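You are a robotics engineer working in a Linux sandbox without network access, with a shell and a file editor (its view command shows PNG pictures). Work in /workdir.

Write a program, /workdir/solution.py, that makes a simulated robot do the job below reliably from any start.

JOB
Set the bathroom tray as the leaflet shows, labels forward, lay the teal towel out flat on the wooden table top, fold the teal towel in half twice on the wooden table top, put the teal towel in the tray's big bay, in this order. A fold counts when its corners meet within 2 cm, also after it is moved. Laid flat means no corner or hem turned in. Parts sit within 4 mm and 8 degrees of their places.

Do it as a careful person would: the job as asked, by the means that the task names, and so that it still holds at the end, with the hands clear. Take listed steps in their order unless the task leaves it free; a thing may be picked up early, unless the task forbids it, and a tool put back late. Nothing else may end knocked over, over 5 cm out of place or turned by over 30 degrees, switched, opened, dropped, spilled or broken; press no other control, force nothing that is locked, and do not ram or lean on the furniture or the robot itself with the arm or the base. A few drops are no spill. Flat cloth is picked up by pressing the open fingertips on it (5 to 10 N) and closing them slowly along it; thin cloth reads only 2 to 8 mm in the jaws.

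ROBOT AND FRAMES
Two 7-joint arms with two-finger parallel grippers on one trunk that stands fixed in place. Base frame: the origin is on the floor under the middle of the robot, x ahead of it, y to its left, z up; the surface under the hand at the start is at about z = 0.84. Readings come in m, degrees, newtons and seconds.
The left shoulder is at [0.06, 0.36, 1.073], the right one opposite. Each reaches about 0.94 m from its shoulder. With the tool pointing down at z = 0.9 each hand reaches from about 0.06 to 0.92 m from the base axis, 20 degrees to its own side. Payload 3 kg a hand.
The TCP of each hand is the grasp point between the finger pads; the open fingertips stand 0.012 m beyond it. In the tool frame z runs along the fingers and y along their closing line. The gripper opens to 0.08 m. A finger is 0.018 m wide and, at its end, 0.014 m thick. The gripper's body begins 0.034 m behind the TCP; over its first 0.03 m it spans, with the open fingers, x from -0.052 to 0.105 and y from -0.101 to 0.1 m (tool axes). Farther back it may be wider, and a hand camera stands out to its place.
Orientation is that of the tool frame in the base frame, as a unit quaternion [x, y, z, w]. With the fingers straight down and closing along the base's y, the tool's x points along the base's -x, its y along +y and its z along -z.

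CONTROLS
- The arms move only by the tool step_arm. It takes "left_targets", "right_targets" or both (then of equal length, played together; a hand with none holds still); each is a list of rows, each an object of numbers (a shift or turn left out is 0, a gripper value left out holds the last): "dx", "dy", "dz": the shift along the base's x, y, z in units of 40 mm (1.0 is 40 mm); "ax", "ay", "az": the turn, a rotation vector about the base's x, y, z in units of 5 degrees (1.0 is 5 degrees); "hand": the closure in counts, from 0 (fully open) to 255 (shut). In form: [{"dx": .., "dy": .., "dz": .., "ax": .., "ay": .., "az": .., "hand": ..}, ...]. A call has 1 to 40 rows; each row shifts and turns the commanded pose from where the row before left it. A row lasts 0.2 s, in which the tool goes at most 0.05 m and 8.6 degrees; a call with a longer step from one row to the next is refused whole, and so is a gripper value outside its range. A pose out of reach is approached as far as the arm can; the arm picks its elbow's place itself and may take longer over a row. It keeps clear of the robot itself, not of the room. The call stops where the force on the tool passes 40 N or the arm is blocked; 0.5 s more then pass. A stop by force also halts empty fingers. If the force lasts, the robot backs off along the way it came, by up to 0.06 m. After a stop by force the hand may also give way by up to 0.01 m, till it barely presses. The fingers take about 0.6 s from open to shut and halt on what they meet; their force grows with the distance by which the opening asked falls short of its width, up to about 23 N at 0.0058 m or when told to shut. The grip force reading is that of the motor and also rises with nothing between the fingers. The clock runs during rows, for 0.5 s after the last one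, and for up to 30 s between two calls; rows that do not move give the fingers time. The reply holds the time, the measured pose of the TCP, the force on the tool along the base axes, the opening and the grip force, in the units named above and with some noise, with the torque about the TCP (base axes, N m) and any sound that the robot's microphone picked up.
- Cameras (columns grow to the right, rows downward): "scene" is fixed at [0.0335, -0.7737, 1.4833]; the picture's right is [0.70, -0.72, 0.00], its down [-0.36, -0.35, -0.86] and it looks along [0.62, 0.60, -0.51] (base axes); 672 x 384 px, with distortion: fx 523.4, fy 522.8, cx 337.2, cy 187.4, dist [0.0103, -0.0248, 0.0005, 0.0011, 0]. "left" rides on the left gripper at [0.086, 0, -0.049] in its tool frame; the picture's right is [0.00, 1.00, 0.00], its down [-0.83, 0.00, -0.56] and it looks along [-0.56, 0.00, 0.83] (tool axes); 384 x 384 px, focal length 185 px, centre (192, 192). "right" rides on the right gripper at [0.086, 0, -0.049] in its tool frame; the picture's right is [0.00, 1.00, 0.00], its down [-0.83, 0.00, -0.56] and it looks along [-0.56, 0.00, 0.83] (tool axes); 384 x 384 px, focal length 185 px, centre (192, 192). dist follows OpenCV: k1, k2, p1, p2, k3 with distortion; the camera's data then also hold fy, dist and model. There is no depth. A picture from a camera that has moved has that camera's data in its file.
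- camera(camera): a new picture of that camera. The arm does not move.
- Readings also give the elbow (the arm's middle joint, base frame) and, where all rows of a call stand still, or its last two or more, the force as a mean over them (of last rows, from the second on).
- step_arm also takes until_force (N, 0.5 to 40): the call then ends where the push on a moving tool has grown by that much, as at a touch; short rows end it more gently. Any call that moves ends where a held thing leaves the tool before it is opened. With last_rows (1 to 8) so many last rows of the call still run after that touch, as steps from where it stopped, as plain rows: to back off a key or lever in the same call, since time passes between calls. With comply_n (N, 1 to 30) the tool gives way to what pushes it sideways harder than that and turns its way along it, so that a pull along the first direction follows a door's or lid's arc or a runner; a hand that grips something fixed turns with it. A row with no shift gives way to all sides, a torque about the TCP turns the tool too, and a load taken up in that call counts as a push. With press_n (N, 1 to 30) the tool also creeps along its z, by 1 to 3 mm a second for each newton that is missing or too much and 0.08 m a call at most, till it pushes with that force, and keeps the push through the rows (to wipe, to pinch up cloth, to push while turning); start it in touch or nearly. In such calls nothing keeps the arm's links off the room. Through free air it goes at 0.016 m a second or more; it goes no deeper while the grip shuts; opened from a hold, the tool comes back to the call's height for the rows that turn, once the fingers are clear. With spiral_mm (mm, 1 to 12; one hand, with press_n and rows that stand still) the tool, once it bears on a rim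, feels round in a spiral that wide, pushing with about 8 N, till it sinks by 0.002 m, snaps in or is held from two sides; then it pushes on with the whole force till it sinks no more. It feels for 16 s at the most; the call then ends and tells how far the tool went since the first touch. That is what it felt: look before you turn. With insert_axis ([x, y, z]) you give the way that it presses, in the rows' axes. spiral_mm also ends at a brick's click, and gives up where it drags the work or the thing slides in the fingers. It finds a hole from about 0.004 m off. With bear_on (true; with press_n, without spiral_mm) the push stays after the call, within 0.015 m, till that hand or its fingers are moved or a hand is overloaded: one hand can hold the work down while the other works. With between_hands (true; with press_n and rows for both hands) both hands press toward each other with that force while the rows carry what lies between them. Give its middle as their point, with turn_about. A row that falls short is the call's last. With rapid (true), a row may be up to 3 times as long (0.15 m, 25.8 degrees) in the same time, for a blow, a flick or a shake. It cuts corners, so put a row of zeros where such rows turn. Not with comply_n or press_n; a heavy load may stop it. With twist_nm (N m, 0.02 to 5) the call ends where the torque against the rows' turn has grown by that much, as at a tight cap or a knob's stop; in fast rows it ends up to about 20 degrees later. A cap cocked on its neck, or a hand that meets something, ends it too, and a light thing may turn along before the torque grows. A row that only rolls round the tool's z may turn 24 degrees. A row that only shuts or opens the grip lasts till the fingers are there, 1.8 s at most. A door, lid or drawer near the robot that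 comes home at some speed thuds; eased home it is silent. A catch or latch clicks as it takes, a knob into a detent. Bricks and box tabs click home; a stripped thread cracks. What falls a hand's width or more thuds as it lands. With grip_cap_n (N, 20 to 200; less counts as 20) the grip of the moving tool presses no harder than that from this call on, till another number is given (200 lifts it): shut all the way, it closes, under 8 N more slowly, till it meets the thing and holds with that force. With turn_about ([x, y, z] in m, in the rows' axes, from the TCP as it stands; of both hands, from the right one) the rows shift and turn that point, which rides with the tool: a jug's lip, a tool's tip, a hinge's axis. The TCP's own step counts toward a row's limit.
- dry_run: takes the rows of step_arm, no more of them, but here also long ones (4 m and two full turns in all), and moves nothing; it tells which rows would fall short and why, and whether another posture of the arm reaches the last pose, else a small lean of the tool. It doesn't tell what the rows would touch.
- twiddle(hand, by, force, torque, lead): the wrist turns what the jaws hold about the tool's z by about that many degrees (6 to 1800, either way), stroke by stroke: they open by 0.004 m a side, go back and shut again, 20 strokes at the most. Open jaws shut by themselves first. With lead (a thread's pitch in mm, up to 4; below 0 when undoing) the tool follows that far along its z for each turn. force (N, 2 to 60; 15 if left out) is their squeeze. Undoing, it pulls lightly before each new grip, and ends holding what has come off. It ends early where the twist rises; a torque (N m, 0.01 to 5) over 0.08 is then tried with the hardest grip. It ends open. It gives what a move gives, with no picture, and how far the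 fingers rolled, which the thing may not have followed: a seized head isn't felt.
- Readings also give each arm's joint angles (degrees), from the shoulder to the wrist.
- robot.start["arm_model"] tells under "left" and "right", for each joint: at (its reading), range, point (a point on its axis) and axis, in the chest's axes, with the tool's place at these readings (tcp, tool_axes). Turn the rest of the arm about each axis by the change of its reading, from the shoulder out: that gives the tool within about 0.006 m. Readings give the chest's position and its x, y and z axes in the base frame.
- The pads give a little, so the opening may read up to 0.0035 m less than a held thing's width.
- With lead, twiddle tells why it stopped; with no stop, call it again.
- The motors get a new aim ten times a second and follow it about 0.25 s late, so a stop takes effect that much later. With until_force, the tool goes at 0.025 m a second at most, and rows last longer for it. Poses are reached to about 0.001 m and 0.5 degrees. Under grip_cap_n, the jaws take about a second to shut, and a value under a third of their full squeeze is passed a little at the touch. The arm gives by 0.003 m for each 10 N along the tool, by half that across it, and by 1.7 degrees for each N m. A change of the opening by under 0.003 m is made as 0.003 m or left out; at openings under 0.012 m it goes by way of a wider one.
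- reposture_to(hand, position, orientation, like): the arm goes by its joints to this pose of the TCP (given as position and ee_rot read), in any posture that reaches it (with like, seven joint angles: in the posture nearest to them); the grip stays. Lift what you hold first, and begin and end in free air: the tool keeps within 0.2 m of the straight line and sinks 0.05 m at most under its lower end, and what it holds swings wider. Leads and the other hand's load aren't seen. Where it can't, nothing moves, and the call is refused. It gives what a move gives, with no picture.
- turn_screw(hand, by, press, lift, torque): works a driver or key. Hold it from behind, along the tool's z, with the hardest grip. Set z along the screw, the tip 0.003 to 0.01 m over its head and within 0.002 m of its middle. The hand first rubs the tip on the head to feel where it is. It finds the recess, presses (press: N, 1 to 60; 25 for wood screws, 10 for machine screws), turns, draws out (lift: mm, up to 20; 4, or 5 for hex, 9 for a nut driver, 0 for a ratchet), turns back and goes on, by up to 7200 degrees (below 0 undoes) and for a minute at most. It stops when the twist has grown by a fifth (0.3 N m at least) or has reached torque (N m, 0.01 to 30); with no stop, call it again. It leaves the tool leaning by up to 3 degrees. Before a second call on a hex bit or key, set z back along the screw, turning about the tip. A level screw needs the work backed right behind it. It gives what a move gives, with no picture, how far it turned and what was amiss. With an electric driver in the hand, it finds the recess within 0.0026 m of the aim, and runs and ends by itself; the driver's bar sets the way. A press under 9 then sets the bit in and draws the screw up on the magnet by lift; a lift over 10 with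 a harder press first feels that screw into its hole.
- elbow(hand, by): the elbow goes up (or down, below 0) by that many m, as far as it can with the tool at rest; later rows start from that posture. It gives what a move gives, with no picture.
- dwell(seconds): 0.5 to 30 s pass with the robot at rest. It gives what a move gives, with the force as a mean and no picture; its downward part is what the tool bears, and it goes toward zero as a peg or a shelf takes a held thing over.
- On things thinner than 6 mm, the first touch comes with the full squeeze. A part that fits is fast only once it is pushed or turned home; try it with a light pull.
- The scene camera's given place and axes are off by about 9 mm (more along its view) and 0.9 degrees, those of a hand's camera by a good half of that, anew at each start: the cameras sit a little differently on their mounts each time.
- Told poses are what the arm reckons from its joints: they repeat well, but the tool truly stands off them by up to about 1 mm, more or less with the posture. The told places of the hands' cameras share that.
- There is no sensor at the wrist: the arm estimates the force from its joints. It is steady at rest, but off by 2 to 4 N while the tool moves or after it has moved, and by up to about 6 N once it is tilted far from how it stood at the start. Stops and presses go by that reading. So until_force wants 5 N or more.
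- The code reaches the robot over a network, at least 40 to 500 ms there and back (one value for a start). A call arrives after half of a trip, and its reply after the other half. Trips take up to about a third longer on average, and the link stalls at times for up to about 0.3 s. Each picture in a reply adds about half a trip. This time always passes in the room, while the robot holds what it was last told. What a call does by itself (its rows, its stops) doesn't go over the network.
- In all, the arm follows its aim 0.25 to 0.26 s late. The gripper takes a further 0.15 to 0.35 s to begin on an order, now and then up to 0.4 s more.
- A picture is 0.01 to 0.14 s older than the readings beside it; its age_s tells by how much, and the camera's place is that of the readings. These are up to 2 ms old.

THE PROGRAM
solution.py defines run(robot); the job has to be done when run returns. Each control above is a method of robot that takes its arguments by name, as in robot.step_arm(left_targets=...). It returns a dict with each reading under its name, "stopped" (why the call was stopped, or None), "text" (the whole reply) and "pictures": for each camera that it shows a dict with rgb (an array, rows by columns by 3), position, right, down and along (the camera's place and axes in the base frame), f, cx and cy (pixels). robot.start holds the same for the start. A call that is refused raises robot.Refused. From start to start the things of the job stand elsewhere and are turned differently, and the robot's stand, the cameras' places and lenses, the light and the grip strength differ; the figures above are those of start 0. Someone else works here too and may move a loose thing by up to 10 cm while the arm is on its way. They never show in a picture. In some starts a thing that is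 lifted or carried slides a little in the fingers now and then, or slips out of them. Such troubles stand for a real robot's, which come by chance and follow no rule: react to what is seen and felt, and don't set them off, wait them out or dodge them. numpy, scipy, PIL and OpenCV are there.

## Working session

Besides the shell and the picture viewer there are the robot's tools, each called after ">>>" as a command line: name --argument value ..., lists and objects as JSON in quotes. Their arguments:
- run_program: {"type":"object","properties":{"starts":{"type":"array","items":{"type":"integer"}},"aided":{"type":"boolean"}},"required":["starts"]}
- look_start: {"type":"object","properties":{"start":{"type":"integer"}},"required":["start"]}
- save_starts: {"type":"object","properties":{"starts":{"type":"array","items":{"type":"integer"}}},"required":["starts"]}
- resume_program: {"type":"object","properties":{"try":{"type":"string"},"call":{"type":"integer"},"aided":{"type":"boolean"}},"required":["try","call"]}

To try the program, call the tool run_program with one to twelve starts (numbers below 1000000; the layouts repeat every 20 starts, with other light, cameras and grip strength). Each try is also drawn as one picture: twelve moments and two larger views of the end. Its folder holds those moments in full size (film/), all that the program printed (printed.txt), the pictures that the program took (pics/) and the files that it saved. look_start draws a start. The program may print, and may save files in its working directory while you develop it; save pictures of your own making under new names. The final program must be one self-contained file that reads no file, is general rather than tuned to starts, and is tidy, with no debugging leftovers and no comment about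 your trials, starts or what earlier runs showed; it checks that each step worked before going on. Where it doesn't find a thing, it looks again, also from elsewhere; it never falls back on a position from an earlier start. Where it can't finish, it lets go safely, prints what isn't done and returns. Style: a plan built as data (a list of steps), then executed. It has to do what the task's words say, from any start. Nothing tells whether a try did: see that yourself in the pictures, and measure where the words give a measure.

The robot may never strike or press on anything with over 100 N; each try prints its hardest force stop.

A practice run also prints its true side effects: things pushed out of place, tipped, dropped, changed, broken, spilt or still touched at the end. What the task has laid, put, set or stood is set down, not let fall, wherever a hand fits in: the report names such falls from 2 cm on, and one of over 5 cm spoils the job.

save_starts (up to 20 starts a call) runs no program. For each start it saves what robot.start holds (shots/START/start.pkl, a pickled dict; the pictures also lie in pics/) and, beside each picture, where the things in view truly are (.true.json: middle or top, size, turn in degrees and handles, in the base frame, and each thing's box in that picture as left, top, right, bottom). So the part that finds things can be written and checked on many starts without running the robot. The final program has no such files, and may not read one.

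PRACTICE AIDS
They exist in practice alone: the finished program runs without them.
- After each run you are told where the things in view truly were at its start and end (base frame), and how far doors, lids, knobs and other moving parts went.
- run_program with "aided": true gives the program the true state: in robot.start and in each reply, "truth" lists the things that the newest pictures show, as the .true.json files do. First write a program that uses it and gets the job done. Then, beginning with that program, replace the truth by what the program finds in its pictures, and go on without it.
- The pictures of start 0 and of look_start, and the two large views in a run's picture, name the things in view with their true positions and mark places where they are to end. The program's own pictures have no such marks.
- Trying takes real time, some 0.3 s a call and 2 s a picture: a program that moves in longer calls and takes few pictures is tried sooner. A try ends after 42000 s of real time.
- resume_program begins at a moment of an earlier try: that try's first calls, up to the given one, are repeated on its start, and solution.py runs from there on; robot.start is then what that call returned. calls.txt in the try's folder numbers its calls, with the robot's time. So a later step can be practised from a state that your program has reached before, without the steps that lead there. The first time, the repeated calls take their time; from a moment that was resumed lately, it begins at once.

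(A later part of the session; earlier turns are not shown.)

```bash
cd /workdir; ls; ls dev runs
```

```text
dev
pics
runs
shots
solution.py
start0
v
dev:
core.py
dbg.py
e1.py
e2.py
e3.py
e4.py
e5.py
e6.py
e7.py
e8.py
last.sh
lib0.py
mock.py
multi.sh
show.py
tw0.py

runs:
002_start3
003_start0
004_start0
005_start0
006_start0
007_start0
008_start0
008_start16
009_start0
009_start20
009_start56
009_start76
010_start0
010_start20
010_start56
010_start76
```

```bash
cd /workdir; cat dev/core.py; cat dev/dbg.py; cat dev/tw0.py; cat dev/e8.py
```

```text
import math

import cv2
import numpy as np
from scipy import ndimage, optimize
from scipy.spatial.transform import Rotation

HANDS = ("left", "right")
SHOULDER = {"left": np.array([0.06, 0.36, 1.073]), "right": np.array([0.06, -0.36, 1.073])}
SIDE = {"left": 1.0, "right": -1.0}
TOOL_DOWN = np.diag([-1.0, 1.0, -1.0])
TABLE = 0.84
FINGERTIP = 0.012
WRIST_REACH = 0.705


class Setback(Exception):
    """A step did not work out; it may be tried again."""


def unit(v):
    v = np.asarray(v, float)
    return v / max(np.linalg.norm(v), 1e-12)


def heading(v):
    return math.degrees(math.atan2(v[1], v[0]))


def towards(degrees):
    return np.array([math.cos(math.radians(degrees)), math.sin(math.radians(degrees))])


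def left_of(v):
    return np.array([-v[1], v[0]])


def wrap(angle, period=360.0):
    return (angle + period / 2) % period - period / 2


def turned(v, degrees):
    """The plane vector or vectors v, turned about the origin."""
    c, s = towards(degrees)
    return np.asarray(v, float) @ np.array([[c, s], [-s, c]])


def pose(xy, z, yaw, lean=(0.0, 0.0)):
    """A tool pose: the TCP, the way its camera faces, and the way and degrees its fingers lean."""
    return np.array([xy[0], xy[1], z, yaw, lean[0], lean[1]], float)


def shifted(p, dx=0.0, dy=0.0, dz=0.0):
    return p + np.array([dx, dy, dz, 0, 0, 0])


def tool_axes(p):
    lean = Rotation.from_rotvec([p[5], -p[4], 0.0], degrees=True)
    return (lean * Rotation.from_euler("z", p[3], degrees=True)).as_matrix() @ TOOL_DOWN


def bearing(hand, xy):
    return heading(np.asarray(xy[:2]) - SHOULDER[hand][:2])


def wrist_turn(hand, xy, yaw):
    """About what the last joint reads at this yaw; it goes from -209 to 119."""
    return SIDE[hand] * (yaw - bearing(hand, xy))


def easy_yaw(hand, xy, yaw, period=360.0):
    """The equivalent of the yaw that is nearest to the middle of the wrist's range."""
    middle = bearing(hand, xy) - 45.0 * SIDE[hand]
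    return middle + wrap(yaw - middle, period)


def wrist_distance(hand, p):
    along = tool_axes(p)[:, 2]
    v = p[:3] - 0.207 * along - SHOULDER[hand]
    axial = v @ along
    return math.hypot(math.sqrt(max(v @ v - axial * axial, 0.0)) - 0.088, axial)


def in_reach(hand, p):
    """The pose, leaning away from the shoulder as far as is needed to reach it."""
    p = p.copy()
    for _ in range(70):
        if wrist_distance(hand, p) <= WRIST_REACH:
            break
        p[4:] += towards(bearing(hand, p))
    return p


def counts(opening):
    return float(np.clip(255.0 * (1.0 - opening / 0.08), 0.0, 255.0))


class Arms:
    """Moves the two arms along straight lines between poses and keeps the newest readings."""

    def __init__(self, robot):
        self.robot = robot
        self.now = robot.start

    def call(self, control, **arguments):
        try:
            reply = getattr(self.robot, control)(**arguments)
        except self.robot.Refused as refusal:
            raise Setback(f"{control} was refused: {refusal}") from refusal
        if "left_position" in reply:
            self.now = reply
        return reply

    def axes(self, hand):
        return Rotation.from_quat(self.now[hand + "_ee_rot"]).as_matrix()

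    def pose(self, hand):
        place, axes = np.array(self.now[hand + "_position"], float), self.axes(hand)
        lean = unit(axes[:2, 2]) * math.degrees(math.acos(np.clip(-axes[2, 2], -1, 1)))
        upright = Rotation.from_rotvec([-lean[1], lean[0], 0.0], degrees=True).as_matrix() @ axes
        about = bearing(hand, place) + SIDE[hand] * self.now[hand + "_joint angles"][6]
        return pose(place, place[2], about + wrap(heading(-upright[:, 0]) - about), lean)

    def width(self, hand):
        return self.now[hand + "_width"]

    def push(self, hand):
        return self.now[hand + "_ft_force"][2]

    def move(self, paths, step=0.045, turn=8.0, opening=None, **options):
        """Takes each hand through its list of poses; the hands pass their poses together."""
        paths = {h: [self.pose(h)] + list(np.atleast_2d(path)) for h, path in paths.items()}
        rows = {h: [] for h in paths}
        for leg in range(1, len(next(iter(paths.values())))):
            spans = [path[leg] - path[leg - 1] for path in paths.values()]
            need = max(max(np.linalg.norm(s[:3]) / step, np.linalg.norm(s[3:]) / turn) for s in spans)
            for hand, path in paths.items():
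                stops = np.linspace(path[leg - 1], path[leg], max(1, math.ceil(need - 1e-6)) + 1)
                rows[hand] += [self.row(a, b) for a, b in zip(stops, stops[1:])]
        if opening is not None:
            for hand_rows in rows.values():
                hand_rows[0]["hand"] = counts(opening)
        if step > 0.05 or turn > 8.3:
            options["rapid"] = True
        return self.play(rows, **options)

    def travel(self, paths, **options):
        """A brisk move through free air."""
        return self.move(paths, step=0.08, turn=20.0, **options)

    @staticmethod
    def row(a, b):
        turn = Rotation.from_matrix(tool_axes(b) @ tool_axes(a).T).as_rotvec(degrees=True)
        values = np.r_[(b[:3] - a[:3]) / 0.04, turn / 5.0]
        return {key: float(v) for key, v in zip(("dx", "dy", "dz", "ax", "ay", "az"), values)}

    def play(self, rows, **options):
        for first in range(0, len(next(iter(rows.values()))), 40):
            reply = self.call("step_arm", **{h + "_targets": r[first:first + 40] for h, r in rows.items()}, **options)
            if reply["stopped"]:
                if "until_force" in options:
                    break
                raise Setback(reply["stopped"])
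        return reply

    def grip(self, hands, openings, **options):
        """Takes the fingers through these openings with the arms at rest."""
        return self.play({h: [{"hand": counts(o)} for o in np.atleast_1d(openings)] for h in hands}, **options)

    def miss(self, hand, goal):
        """How far the hand stands from the pose: in m and in degrees."""
        turn = Rotation.from_matrix(tool_axes(goal) @ self.axes(hand).T).magnitude()
        return np.linalg.norm(self.pose(hand)[:3] - goal[:3]), math.degrees(turn)

# ---- debugging only
import time, os, pickle, traceback
_log=open('log.txt','a'); _t0=time.time(); START=int(os.getcwd().split('start')[-1].split('_')[0])
def log(*a):
    _log.write(' '.join(str(np.round(x,4).tolist()) if isinstance(x,np.ndarray) else ('%.4g'%x if isinstance(x,float) else str(x)) for x in a)+'\n'); _log.flush()
STD=('position','ee_rot','ft_force','moment','width','gripper_force','joint angles','elbow','joints allow','chest','time','mean force','stops so far')
_call=Arms.call; TR={}; NP=[0]
def _dcall(s,control,**k):
    r=_call(s,control,**k)
    for t in r.get('truth') or []: TR[t['name']]=t
    if control!='camera':
        n=[l[:210] for l in r['text'].split('\n') if l and not any(x in l.split(':')[0] for x in STD)]
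        if n: log('   NOTE',n)
    return r
Arms.call=_dcall
def mm(c): return '('+' '.join('%d'%round(1000*x) for x in c)+')'
def towel(a,tag):
    t=TR['teal towel']
    log(tag,'t%.0f/%.0f'%(a.now['time'],time.time()-_t0),'w',a.width('left'),a.width('right'),' '.join(mm(c) for c in t['own_corners']),t['lies_open'],t['top_z'])
    return np.array(t['own_corners'])
def snap(a,tag,cam='scene'):
    p=a.call('camera',camera=cam)['pictures'][cam]; NP[0]+=1
    cv2.imwrite('s%02d_%s.png'%(NP[0],tag),p['rgb'][:,:,::-1]); return p
def guarded(f):
    def run(robot):
        for t in robot.start.get('truth') or []: TR[t['name']]=t
        a=Arms(robot)
        try: f(a)
        except Setback as e: log('SETBACK',e); snap(a,'fail')
        except Exception:
            log(traceback.format_exc())
            if 'm_start' in os.getcwd(): raise
    return run

def tip_drop(p):
    ax=tool_axes(p); return 0.012*abs(ax[2,2])+0.009*abs(ax[2,0])
def pinch(a,G,w0=0.045,n=3,f=7,lo=0.0035):
    a.move({h:[pose(p,TABLE+0.04,p[3],p[4:]),pose(p,TABLE+lo+tip_drop(p),p[3],p[4:])] for h,p in G.items()},step=0.04,opening=w0)
    a.grip(list(G),np.linspace(w0,0,n+1)[1:],press_n=f)
def held(a,*hs):
    for h in hs:
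        if a.width(h)<0.0015: raise Setback(h+' empty')
def overview(a,xf,yt,tag):
    L,R=a.pose('left'),a.pose('right')
    a.move({'left':shifted(L,dz=0.08),'right':shifted(R,dz=0.08)})
    a.travel({'left':pose([xf+0.08,yt+0.14],1.15,-45),'right':pose([xf+0.24,yt-0.24],1.16,0,(-34,0))})
    snap(a,tag,'right'); return towel(a,tag)[:,:2]
def spread(a,xf,yt):
    C=towel(a,'start'); A,B=C[2,:2],C[3,:2]
    e=unit(B-A); n=left_of(e)
    L=pose(A+e*0.025+n*0.012,1.05,heading(e),18*e); R=pose(B-e*0.025+n*0.012,1.05,heading(e)+180,-18*e)
    a.travel({'left':L,'right':R})
    pinch(a,{'left':L,'right':R}); held(a,'left','right')
    x0=min(xf+0.31,0.06+math.sqrt(0.83**2-(yt-0.07-0.36)**2))
    def pair(xy,z,d,sep=0.243,t=15):
        e=towards(d); return in_reach('left',pose(xy,z,d,t*e)),in_reach('right',pose(xy+e*sep,z,d+180,-t*e))
    def go(W,**k): a.move({'left':[w[0] for w in W],'right':[w[1] for w in W]},**k)
    st=np.array([x0,yt-0.07]); end=st+[-0.35,0.0]
    go([(shifted(L,*(n*0.03),-0.05),shifted(R,*(n*0.03),-0.05)),pair(st*0.7+0.3*end,1.25,-75),pair(st,1.245,-85)]+[pair(st+(end-st)*t,1.225-0.35*t,-85) for t in (0.2,0.6,1)],step=0.04)
    a.grip(['right'],0.05); towel(a,'stage1')
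    R=a.pose('right')
    a.move({'right':shifted(R,dz=0.06)})
    a.travel({'right':pose([x0-0.02,yt-0.25],1.05,45)})
    snap(a,'stage1','right'); C=towel(a,'look')[:,:2]
    e=unit(C[2]-C[1]); n=left_of(e)
    R=pose(C[1]+e*0.025+n*0.012,0.95,heading(-e))
    a.travel({'right':R}); pinch(a,{'right':R}); towel(a,'p2'); held(a,'left','right')
    L=a.pose('left'); sep=0.40-0.03-0.025-0.008
    def pair2(xy,z,d,t=0):
        e=towards(d); return in_reach('left',pose(xy,z,d-90,t*e)),in_reach('right',pose(xy+e*sep,z,d,-t*e))
    y=yt-0.05; st=np.array([xf+0.0,y]); end=np.array([xf+0.305,y])
    W=[(shifted(L,dz=0.1),pose(R,0.97,R[3])),pair2(np.array([xf-0.03,y]),1.17,-40),pair2(st,1.17,-90)]
    go(W,step=0.045); snap(a,'hang'); towel(a,'hang')
    go([pair2(st+(end-st)*t,z,-90) for t,z in ((0.1,1.13),(0.5,0.99),(1,0.867))],step=0.035); towel(a,'laid')
    a.grip(HANDS,0.05)
    return overview(a,xf,yt,'flat')
STY=[('n',0.02,0.008,0.045),('n',0.02,0.013,0.045),('n',0.02,0.02,0.06),('n',0.02,0.028,0.04),('x',0.021,0.021,0.07),('n',0.012,0.02,0.05)]
@guarded
def run(a):
    T=TR['wooden table top']['top']; xf,yt=T[0]-0.415,T[1]+0.26-0.05
    C=spread(a,xf,yt)
    rng=np.random.default_rng(START)
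    for i in range(6):
        k,de,dn,w0=STY[(i+START//20)%6]
        e=unit(C[0]-C[3]); n=unit(C[1]+C[2]-C[0]-C[3]); G={}
        for h,c,ee in (('left',C[3],e),('right',C[0],-e)):
            xy=c+ee*de+n*dn+rng.uniform(-.002,.002,2); cl=n if k=='n' else unit(ee-n)
            ref=-70 if h=='left' else 70
            G[h]=pose(xy,0.93,ref+wrap(heading(cl)+90-ref,180))
        a.travel(G); pinch(a,G,w0); w=[a.width(h) for h in HANDS]
        a.move({h:pose(G[h][:2]+n*0.02,0.94,G[h][3]) for h in HANDS}); D=np.array(TR['teal towel']['own_corners'])
        log('try',k,de,dn,w0,'w',w,[a.width(h) for h in HANDS],'corner-tcp',mm(D[3]-a.pose('left')[:3]),mm(D[0]-a.pose('right')[:3]))
        a.move({h:pose(G[h][:2]-n*0.002,0.865,G[h][3]) for h in HANDS}); a.grip(HANDS,0.05)
        a.move({h:G[h] for h in HANDS}); D=np.array(TR['teal towel']['own_corners'])[:,:2]
        log('     moved',mm(D[3]-C[3]),mm(D[0]-C[0]),TR['teal towel']['lies_open']); C=D
    overview(a,xf,yt,'end')
```

```bash
cd /workdir; cat dev/mock.py; cat dev/multi.sh; cat dev/show.py; cat dev/last.sh
```

```text
"""smoke test: python3 dev/mock.py START  (kinematics only, start pictures and truth)"""
import sys,os,pickle,json,runpy,numpy as np
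from scipy.spatial.transform import Rotation as Rot
S=int(sys.argv[1]); L=S%20
class Mock:
    class Refused(Exception): pass
    def __init__(s):
        s.start=pickle.load(open(f'/workdir/shots/{L}/start.pkl','rb')); T={}
        for c in ['scene','right','left']:
            for t in json.load(open(f'/workdir/shots/{L}/pics/000_{c}.true.json'))['things']: T[t['name']]=t
        s.start['truth']=list(T.values()); s.d={k:v for k,v in s.start.items() if k!='pictures'}; s.d['text']=''
    def step_arm(s,**k):
        n=[len(k[h+'_targets']) for h in ('left','right') if h+'_targets' in k]; assert len(set(n))==1 and 1<=n[0]<=40
        for h in ('left','right'):
            for r in k.get(h+'_targets',[]):
                d=np.array([r.get(a,0) for a in ('dx','dy','dz')])*0.04; a=np.array([r.get(a,0) for a in ('ax','ay','az')])*5; m=3 if k.get('rapid') else 1
                assert np.linalg.norm(d)<=0.05*m+1e-9 and np.linalg.norm(a)<=8.6*m,(d,a); assert 0<=r.get('hand',0)<=255
                s.d[h+'_position']=list(np.array(s.d[h+'_position'])+d); s.d[h+'_ee_rot']=list((Rot.from_rotvec(np.radians(a))*Rot.from_quat(s.d[h+'_ee_rot'])).as_quat())
                p=s.d[h+'_position']; sg=1 if h=='left' else -1; q=list(s.d[h+'_joint angles']); q[6]+=sg*a[2]-sg*np.degrees(np.arctan2(p[1]-sg*.36,p[0]-.06)-np.arctan2(p[1]-d[1]-sg*.36,p[0]-d[0]-.06)); s.d[h+'_joint angles']=q
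                if not -209<q[6]<119: print('JOINT7',h,round(q[6]),np.round(p,2))
                if 'hand' in r: s.d[h+'_width']=max(0.0045,0.08*(1-r['hand']/255))
        s.d['time']+=0.2*n[0]+0.5; return dict(s.d,pictures={})
    def camera(s,camera): return dict(pictures={camera:s.start['pictures'][camera]},truth=s.d['truth'],stopped=None,text='')
    def __getattr__(s,n): return lambda **k: dict(s.d,pictures={})
os.makedirs(f'/tmp/m_start{S}',exist_ok=True); os.chdir(f'/tmp/m_start{S}'); open('log.txt','w')
m=Mock(); runpy.run_path('/workdir/solution.py')['run'](m); print('mock ok, sim time %.0f'%m.d['time'])
#!/bin/bash
# multi.sh runprefix scale pattern...
cd /workdir; date; P=$1; SC=$2; shift; shift; F=""; N=0
for R in $(ls -dv runs/${P}_*); do echo "## $R"; [ -z "$Q" ] && cat $R/log.txt | cut -c1-260; N=0; for p in "$@"; do f=$(ls $R/s*_$p.png 2>/dev/null | head -1); F="$F ${f:-/workdir/v/none.png}"; N=$((N+1)); done; done
python3 dev/show.py v/a.png $SC ${COLS:-$N} $F
import sys,pickle,cv2,numpy as np
# show.py out scale cols files...
out=sys.argv[1]; sc=float(sys.argv[2]); cols=int(sys.argv[3]); ims=[]
for f in sys.argv[4:]:
    im=pickle.load(open(f,'rb'))['rgb'][:,:,::-1] if f.endswith('.pkl') else cv2.imread(f)
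    im=cv2.resize(im,None,fx=sc,fy=sc,interpolation=cv2.INTER_CUBIC if sc>1 else cv2.INTER_AREA)
    cv2.putText(im,f.split('/')[-1][:-4],(3,14),0,0.5,(0,0,255),1); ims.append(im)
H=max(i.shape[0] for i in ims); W=max(i.shape[1] for i in ims)
ims=[np.pad(i,((0,H-i.shape[0]),(0,W-i.shape[1]),(0,0))) for i in ims]
while len(ims)%cols: ims.append(0*ims[0])
cv2.imwrite(out,np.vstack([np.hstack(ims[i:i+cols]) for i in range(0,len(ims),cols)]))
#!/bin/bash
# last.sh scale cols [n-th last]
cd /workdir; date; R=$(ls -d runs/* | tail -${3:-1} | head -1); echo $R; cat $R/log.txt | cut -c1-330;  python3 dev/show.py v/a.png ${1:-0.7} ${2:-4} $R/s[0-9]*.png
```

>>> run_program --starts '[0,20,55,68]' --aided true

```text
start 0: the program ran to its end; ended at 137 s after 58 calls; force stops 0; side effects: teal towel is still touched; picture: runs/011_start0/film.png
truly, at the start (base frame, m): shampoo refill middle [0.64, 0.005, 0.894], turned -60.0 degrees; shower gel refill middle [0.64, 0.12, 0.894], turned -125.0 degrees; body lotion refill middle [0.64, 0.062, 0.894], turned -70.0 degrees; tooth mug middle [0.55, 0.11, 0.887], turned -90.0 degrees; china soap dish middle [0.555, 0.018, 0.856], turned -10.0 degrees; lemon soap middle [0.467, 0.095, 0.856], turned -102.0 degrees; mug cover middle [0.465, 0.01, 0.854], turned -90.0 degrees; teal towel middle [0.561, -0.287, 0.86], its own corners [[0.641, -0.198, 0.843], [0.567, -0.272, 0.843], [0.389, -0.252, 0.843], [0.569, -0.449, 0.843]], 35% lying open; wooden table top top [0.795, -0.3, 0.84], turned -90.0 degrees; tray's big bay top [0.555, 0.064, 0.846], turned -90.0 degrees; wooden bathroom tray middle [0.555, 0.11, 0.855], turned -90.0 degrees; stud press lever middle [0.906, 0.06, 1.162], turned to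 -0.0 degrees (shut 0.0, open 38.0); face towel middle [0.82, 0.38, 1.039], its own corners [[0.952, 0.314, 1.037], [0.951, 0.319, 1.042], [0.69, 0.32, 1.043], [0.691, 0.316, 1.037]], 52% lying open; laundry scale pan middle [0.82, 0.38, 1.035], slid to 0.0003 (shut 0.0, open 0.03); press stud middle [0.83, 0.075, 0.842], turned 90.0 degrees; yellow t-shirt middle [0.518, 0.407, 0.89], its own corners (two of the hem, then the upper outer ends) [[0.51, 0.487, 0.858], [0.521, 0.416, 0.857], [0.42, 0.358, 0.857], [0.594, 0.462, 0.857]], the middle of its top edge [0.494, 0.32, 0.864], 20% lying open
truly, at the end (base frame, m): shampoo refill middle [0.64, 0.005, 0.894], turned -60.0 degrees; shower gel refill middle [0.64, 0.12, 0.894], turned -125.0 degrees; body lotion refill middle [0.64, 0.062, 0.894], turned -70.0 degrees; tooth mug middle [0.55, 0.11, 0.887], turned -90.0 degrees; china soap dish middle [0.555, 0.018, 0.856], turned -10.0 degrees; lemon soap middle [0.467, 0.095, 0.856], turned -102.0 degrees; mug cover middle [0.465, 0.01, 0.854], turned -90.0 degrees; teal towel middle [0.462, -0.302, 0.85], its own corners [[0.364, -0.496, 0.783], [0.601, -0.509, 0.843], [0.58, -0.093, 0.847], [0.413, -0.104, 0.866]], 79% lying open; wooden table top top [0.795, -0.3, 0.84], turned -90.0 degrees; tray's big bay top [0.555, 0.064, 0.846], turned -90.0 degrees; film sleeve middle [0.625, -0.563, 0.84], its own corners [[0.718, -0.602, 0.84], [0.637, -0.464, 0.84], [0.533, -0.524, 0.84], [0.614, -0.662, 0.84]], 100% lying open; wooden bathroom tray middle [0.555, 0.11, 0.855], turned -90.0 degrees; press stud middle [0.83, -0.03, 0.842], turned 90.0 degrees
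truly, parts that move: stud press lever turns from 0 (shut) to 38 (open) degrees: -0 at the start, -0 to -0 on the way, -0 at the end; laundry scale pan slides from 0 (shut) to 30 (open) mm: 0.3 at the start, 0.3 to 0.3 on the way, 0.3 at the end; stud press ram slides from 0 (shut) to 46 (open) mm: -0 at the start, -0 to -0 on the way, -0 at the end

start 20: the program ran to its end; ended at 35 s after 13 calls; force stops 1, the hardest at 42 N; side effects: teal towel is still touched; picture: runs/011_start20/film.png
truly, at the start (base frame, m): shampoo refill middle [0.64, 0.005, 0.894], turned -60.0 degrees; shower gel refill middle [0.64, 0.12, 0.894], turned -125.0 degrees; body lotion refill middle [0.64, 0.062, 0.894], turned -70.0 degrees; tooth mug middle [0.55, 0.11, 0.887], turned -90.0 degrees; china soap dish middle [0.555, 0.018, 0.856], turned -10.0 degrees; lemon soap middle [0.467, 0.095, 0.856], turned -102.0 degrees; mug cover middle [0.465, 0.01, 0.854], turned -90.0 degrees; teal towel middle [0.561, -0.287, 0.86], its own corners [[0.641, -0.198, 0.843], [0.567, -0.272, 0.843], [0.389, -0.252, 0.843], [0.569, -0.449, 0.843]], 35% lying open; wooden table top top [0.795, -0.3, 0.84], turned -90.0 degrees; tray's big bay top [0.555, 0.064, 0.846], turned -90.0 degrees; wooden bathroom tray middle [0.555, 0.11, 0.855], turned -90.0 degrees; stud press lever middle [0.906, 0.06, 1.162], turned to -0.0 degrees (shut 0.0, open 38.0); film sleeve middle [0.7, -0.6, 0.84], its own corners [[0.76, -0.68, 0.84], [0.76, -0.52, 0.84], [0.64, -0.52, 0.84], [0.64, -0.68, 0.84]], 100% lying open; bathroom tray leaflet middle [0.895, -0.425, 0.973], turned -90.0 degrees; face towel middle [0.82, 0.38, 1.039], its own corners [[0.952, 0.314, 1.037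], [0.951, 0.319, 1.042], [0.69, 0.32, 1.043], [0.691, 0.316, 1.037]], 52% lying open; laundry scale pan middle [0.82, 0.38, 1.035], slid to 0.0003 (shut 0.0, open 0.03)
truly, at the end (base frame, m): shampoo refill middle [0.64, 0.005, 0.894], turned -60.0 degrees; shower gel refill middle [0.64, 0.12, 0.894], turned -125.0 degrees; body lotion refill middle [0.64, 0.062, 0.894], turned -70.0 degrees; tooth mug middle [0.55, 0.11, 0.887], turned -90.0 degrees; china soap dish middle [0.555, 0.018, 0.856], turned -10.0 degrees; lemon soap middle [0.467, 0.095, 0.856], turned -102.0 degrees; mug cover middle [0.465, 0.01, 0.854], turned -90.0 degrees; teal towel middle [0.521, -0.274, 1.031], its own corners [[0.652, -0.356, 0.872], [0.604, -0.308, 1.085], [0.376, -0.131, 1.173], [0.35, -0.186, 0.888]], 13% lying open; wooden table top top [0.795, -0.3, 0.84], turned -90.0 degrees; tray's big bay top [0.555, 0.064, 0.846], turned -90.0 degrees; bathroom tray leaflet middle [0.895, -0.425, 0.973], turned -90.0 degrees; film sleeve middle [0.7, -0.6, 0.84], its own corners [[0.76, -0.68, 0.84], [0.76, -0.52, 0.84], [0.64, -0.52, 0.84], [0.64, -0.68, 0.84]], 100% lying open
truly, parts that move: stud press lever turns from 0 (shut) to 38 (open) degrees: -0 at the start, -0 to -0 on the way, -0 at the end; laundry scale pan slides from 0 (shut) to 30 (open) mm: 0.3 at the start, 0.3 to 0.3 on the way, 0.3 at the end; stud press ram slides from 0 (shut) to 46 (open) mm: -0 at the start, -0 to -0 on the way, -0 at the end

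start 55: the program ran to its end; ended at 32 s after 15 calls; force stops 1, the hardest at 44 N; side effects: teal towel is still touched; picture: runs/011_start55/film.png
truly, at the start (base frame, m): shampoo refill middle [0.59, -0.045, 0.894], turned -60.0 degrees; shower gel refill middle [0.568, 0.093, 0.894], turned -89.0 degrees; body lotion refill middle [0.59, 0.012, 0.894], turned -70.0 degrees; tooth mug middle [0.5, 0.06, 0.887], turned -90.0 degrees; china soap dish middle [0.505, -0.032, 0.856], turned -10.0 degrees; lemon soap middle [0.417, 0.045, 0.856], turned -102.0 degrees; mug cover middle [0.415, -0.04, 0.854], turned -90.0 degrees; teal towel middle [0.511, -0.337, 0.86], its own corners [[0.591, -0.248, 0.843], [0.517, -0.322, 0.843], [0.339, -0.302, 0.843], [0.519, -0.499, 0.843]], 35% lying open; wooden table top top [0.745, -0.35, 0.84], turned -90.0 degrees; tray's big bay top [0.505, 0.014, 0.846], turned -90.0 degrees; stud press lever middle [0.856, 0.01, 1.162], turned to -0.0 degrees (shut 0.0, open 38.0); wooden bathroom tray middle [0.505, 0.06, 0.855], turned -90.0 degrees; stud press ram middle [0.905, 0.01, 0.986], slid to -0.0 (shut 0.0, open 0.046); press stud middle [0.78, 0.025, 0.842], turned 90.0 degrees; press stud middle [0.78, -0.01, 0.842], turned 90.0 degrees; press stud middle [0.78, -0.045, 0.842], turned 90.0 degrees
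truly, at the end (base frame, m): shampoo refill middle [0.59, -0.045, 0.894], turned -60.0 degrees; shower gel refill middle [0.568, 0.093, 0.894], turned -89.0 degrees; body lotion refill middle [0.59, 0.012, 0.894], turned -70.0 degrees; tooth mug middle [0.5, 0.06, 0.887], turned -90.0 degrees; china soap dish middle [0.505, -0.032, 0.856], turned -10.0 degrees; lemon soap middle [0.417, 0.045, 0.856], turned -102.0 degrees; mug cover middle [0.415, -0.04, 0.854], turned -90.0 degrees; teal towel middle [0.331, -0.374, 1.007], its own corners [[0.322, -0.546, 0.848], [0.402, -0.498, 1.111], [0.371, -0.201, 1.154], [0.348, -0.173, 0.875]], 13% lying open; wooden table top top [0.745, -0.35, 0.84], turned -90.0 degrees; tray's big bay top [0.505, 0.014, 0.846], turned -90.0 degrees
truly, parts that move: stud press lever turns from 0 (shut) to 38 (open) degrees: -0 at the start, -0 to -0 on the way, -0 at the end; stud press ram slides from 0 (shut) to 46 (open) mm: -0 at the start, -0 to -0 on the way, -0 at the end

start 68: the program ran to its end; ended at 39 s after 15 calls; force stops 1, the hardest at 40 N; side effects: teal towel is still touched; picture: runs/011_start68/film.png
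truly, at the start (base frame, m): shampoo refill middle [0.54, -0.045, 0.894], turned -60.0 degrees; shower gel refill middle [0.514, 0.067, 0.894], turned 22.0 degrees; body lotion refill middle [0.54, 0.012, 0.894], turned -70.0 degrees; tooth mug middle [0.45, 0.06, 0.887], turned -90.0 degrees; china soap dish middle [0.455, -0.032, 0.856], turned -10.0 degrees; lemon soap middle [0.367, 0.045, 0.856], turned -102.0 degrees; mug cover middle [0.365, -0.04, 0.854], turned -90.0 degrees; teal towel middle [0.461, -0.337, 0.86], its own corners [[0.541, -0.248, 0.843], [0.467, -0.322, 0.843], [0.289, -0.302, 0.843], [0.469, -0.499, 0.843]], 35% lying open; wooden table top top [0.695, -0.35, 0.84], turned -90.0 degrees; tray's big bay top [0.455, 0.014, 0.846], turned -90.0 degrees; wooden bathroom tray middle [0.455, 0.06, 0.855], turned -90.0 degrees; bathroom tray leaflet middle [0.795, -0.475, 0.973], turned -90.0 degrees; yellow t-shirt middle [0.418, 0.357, 0.89], its own corners (two of the hem, then the upper outer ends) [[0.41, 0.437, 0.858], [0.421, 0.365, 0.857], [0.32, 0.308, 0.857], [0.494, 0.412, 0.857]], the middle of its top edge [0.394, 0.27, 0.864], 20% lying open; small blue tub middle [0.409, 0.361, 0.894], turned -90.0 degrees; film sleeve middle [0.6, -0.65, 0.84], its own corners [[0.66, -0.73, 0.84], [0.66, -0.57, 0.84], [0.54, -0.57, 0.84], [0.54, -0.73, 0.84]], 100% lying open
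truly, at the end (base frame, m): shampoo refill middle [0.54, -0.045, 0.894], turned -60.0 degrees; shower gel refill middle [0.514, 0.067, 0.894], turned 22.0 degrees; body lotion refill middle [0.54, 0.012, 0.894], turned -70.0 degrees; tooth mug middle [0.45, 0.06, 0.887], turned -90.0 degrees; china soap dish middle [0.455, -0.032, 0.856], turned -10.0 degrees; lemon soap middle [0.367, 0.045, 0.856], turned -102.0 degrees; mug cover middle [0.365, -0.04, 0.854], turned -90.0 degrees; teal towel middle [0.299, -0.389, 0.999], its own corners [[0.297, -0.558, 0.843], [0.368, -0.529, 1.098], [0.334, -0.197, 1.134], [0.255, -0.191, 0.865]], 17% lying open; wooden table top top [0.695, -0.35, 0.84], turned -90.0 degrees; tray's big bay top [0.455, 0.014, 0.846], turned -90.0 degrees; film sleeve middle [0.6, -0.65, 0.84], its own corners [[0.66, -0.73, 0.84], [0.66, -0.57, 0.84], [0.54, -0.57, 0.84], [0.54, -0.73, 0.84]], 100% lying open; wooden bathroom tray middle [0.455, 0.06, 0.855], turned -90.0 degrees
```

```bash
cd /workdir; dev/multi.sh 011 0.55 stage1 hang flat end fail
```

```text
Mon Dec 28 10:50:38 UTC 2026
## runs/011_start0
start t0/0 w 0.08 0.08 (641 -198 843) (567 -272 843) (389 -252 843) (569 -449 843) 0.35 0.909
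stage1 t25/191 w 0.0061 0.05 (699 -430 843) (650 -138 843) (335 -133 863) (355 -420 804) 0.84 0.866
look t28/222 w 0.0061 0.05 (699 -430 843) (649 -138 843) (335 -133 863) (356 -420 804) 0.84 0.866
p2 t39/343 w 0.0061 0.0065 (693 -415 843) (642 -133 843) (335 -133 863) (355 -421 806) 0.83 0.866
hang t43/388 w 0.0072 0.006 (355 -513 885) (422 -505 1155) (405 -139 1173) (369 -128 890) 0.14 1.173
laid t46/421 w 0.0068 0.0059 (423 -536 843) (713 -523 858) (711 -136 873) (425 -120 843) 0.93 0.873
flat t53/457 w 0.0505 0.0499 (424 -536 843) (717 -531 843) (715 -125 848) (425 -121 843) 0.99 0.852
try n 0.02 0.008 0.045 w [0.0047, 0.0] [0.0041, 0.0] corner-tcp (-2 20 -16) (-50 5 -91)
     moved (-14 12) (-24 22) 0.99
try n 0.02 0.013 0.045 w [0.0064, 0.0022] [0.0062, 0.0022] corner-tcp (-1 15 -12) (-1 -12 -4)
     moved (-24 -3) (-13 -3) 1
try n 0.02 0.02 0.06 w [0.006, 0.0035] [0.005, 0.0034] corner-tcp (-1 13 -12) (-1 -11 11)
     moved (-27 -3) (-27 -4) 1
try n 0.02 0.028 0.04 w [0.0038, 0.0031] [0.0037, 0.003] corner-tcp (-8 23 -29) (-1 -20 -15)
     moved (-4 -4) (-6 -2) 0.98
try x 0.021 0.021 0.07 w [0.007, 0.0048] [0.0058, 0.0041] corner-tcp (-15 15 -58) (-33 -19 -9)
     moved (4 0) (-10 6) 0.89
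   NOTE ['stopped in row 2 (right hand): the held thing left the tool; the commanded pose is now the measured one']
SETBACK stopped in row 2 (right hand): the held thing left the tool; the commanded pose is now the measured one
## runs/011_start20
start t0/0 w 0.0801 0.0801 (641 -198 843) (567 -272 843) (389 -252 843) (569 -449 843) 0.35 0.909
stage1 t20/146 w 0.0042 0.0504 (642 -424 843) (620 -134 843) (335 -134 866) (353 -421 806) 0.82 0.866
look t22/172 w 0.0042 0.0504 (642 -424 843) (620 -134 843) (336 -133 867) (353 -421 806) 0.83 0.867
p2 t32/278 w 0.0042 0.0062 (640 -410 843) (620 -120 843) (335 -134 867) (355 -421 807) 0.8 0.867
   NOTE ['stopped in row 12 (right hand): the force on the tool passed its limit at 42 N (the readings are from after the stop); the commanded pose is now the measured one']
SETBACK stopped in row 12 (right hand): the force on the tool passed its limit at 42 N (the readings are from after the stop); the commanded pose is now the measured one
## runs/011_start55
start t0/0 w 0.0799 0.0799 (591 -248 843) (517 -322 843) (339 -302 843) (519 -499 843) 0.35 0.909
stage1 t17/123 w 0.004 0.05 (643 -476 843) (602 -181 843) (287 -185 867) (301 -472 807) 0.85 0.867
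look t20/148 w 0.004 0.05 (643 -476 843) (602 -181 843) (287 -184 866) (305 -471 805) 0.85 0.867
p2 t26/202 w 0.004 0.0029 (637 -458 843) (594 -170 843) (287 -184 867) (306 -472 808) 0.82 0.867
hang t30/255 w 0.0047 0.0029 (310 -542 870) (392 -514 1134) (355 -197 1176) (311 -175 894) 0.12 1.176
   NOTE ['stopped in row 3 (right hand): the force on the tool passed its limit at 44 N (the readings are from after the stop); the commanded pose is now the measured one']
SETBACK stopped in row 3 (right hand): the force on the tool passed its limit at 44 N (the readings are from after the stop); the commanded pose is now the measured one
## runs/011_start68
start t0/0 w 0.08 0.08 (541 -248 843) (467 -322 843) (289 -302 843) (469 -499 843) 0.35 0.909
   NOTE ["right hand out of reach, approached as far as the arm can: row 28 (row 28: the arm would meet the robot's body; short by 0.037 m and 0.0 degrees)"]
stage1 t21/151 w 0.0062 0.0499 (588 -482 843) (526 -196 843) (236 -184 864) (252 -471 810) 0.81 0.865
look t23/174 w 0.0062 0.0499 (588 -482 843) (526 -196 843) (236 -184 864) (257 -471 809) 0.81 0.865
p2 t33/276 w 0.0062 0.0062 (585 -469 843) (524 -193 843) (235 -185 864) (257 -472 809) 0.8 0.865
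hang t37/327 w 0.0066 0.0043 (218 -559 887) (333 -527 1135) (304 -194 1173) (248 -190 897) 0.15 1.173
   NOTE ['stopped in row 4 (left hand): the force on the tool passed its limit at 40 N (the readings are from after the stop); the commanded pose is now the measured one']
SETBACK stopped in row 4 (left hand): the force on the tool passed its limit at 40 N (the readings are from after the stop); the commanded pose is now the measured one
```

View /workdir/v/a.png

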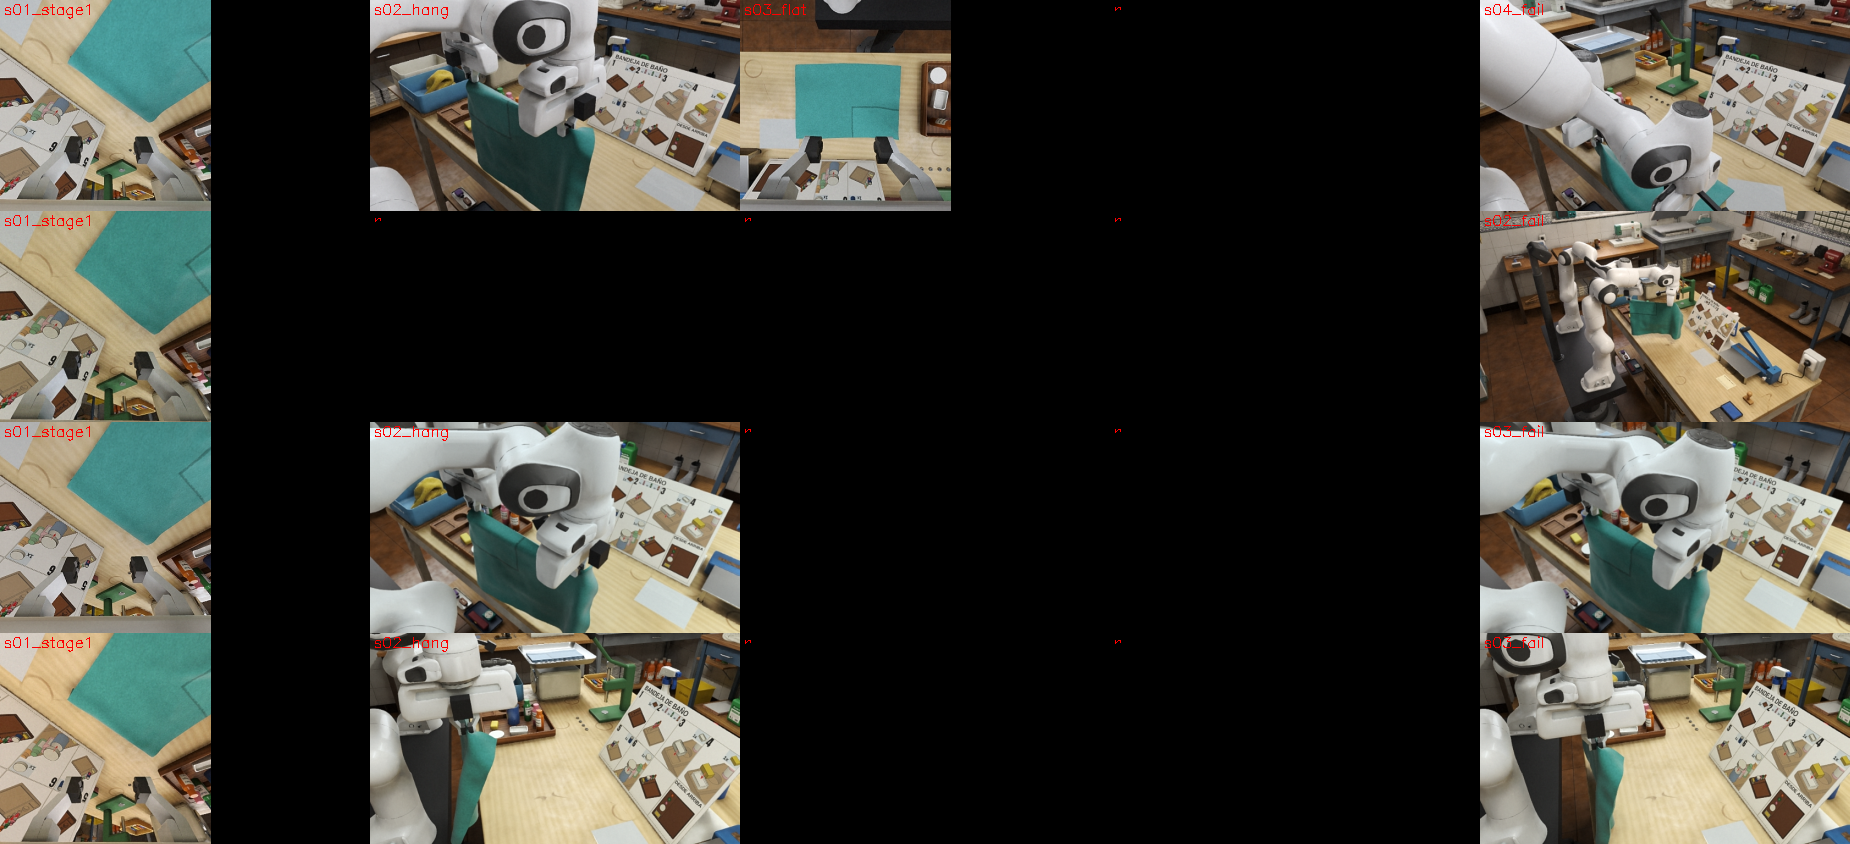

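```bash
cd /workdir; ls runs/011_start55 runs/011_start55/film; cut -c1-400 runs/011_start55/calls.txt | tail -8; python3 dev/show.py v/a.png 1.3 2 runs/011_start55/s02_hang.png runs/011_start55/s03_fail.png runs/011_start0/s03_flat.png runs/011_start20/s02_fail.png
```

```text
runs/011_start55:
calls.txt
film
film.png
log.txt
pics
printed.txt
s01_stage1.png
s02_hang.png
s03_fail.png
solution.py

runs/011_start55/film:
00_0s.png
01_5s.png
02_5s.png
03_15s.png
04_21s.png
05_21s.png
06_30s.png
07_30s.png
08_30s.png
09_32s.png
10_32s.png
11_32s.png
8 20.0 s camera
9 21.4 s step_arm
10 22.7 s step_arm
11 25.6 s step_arm
12 29.7 s step_arm
13 29.9 s camera
14 31.2 s step_arm
15 31.5 s camera
```

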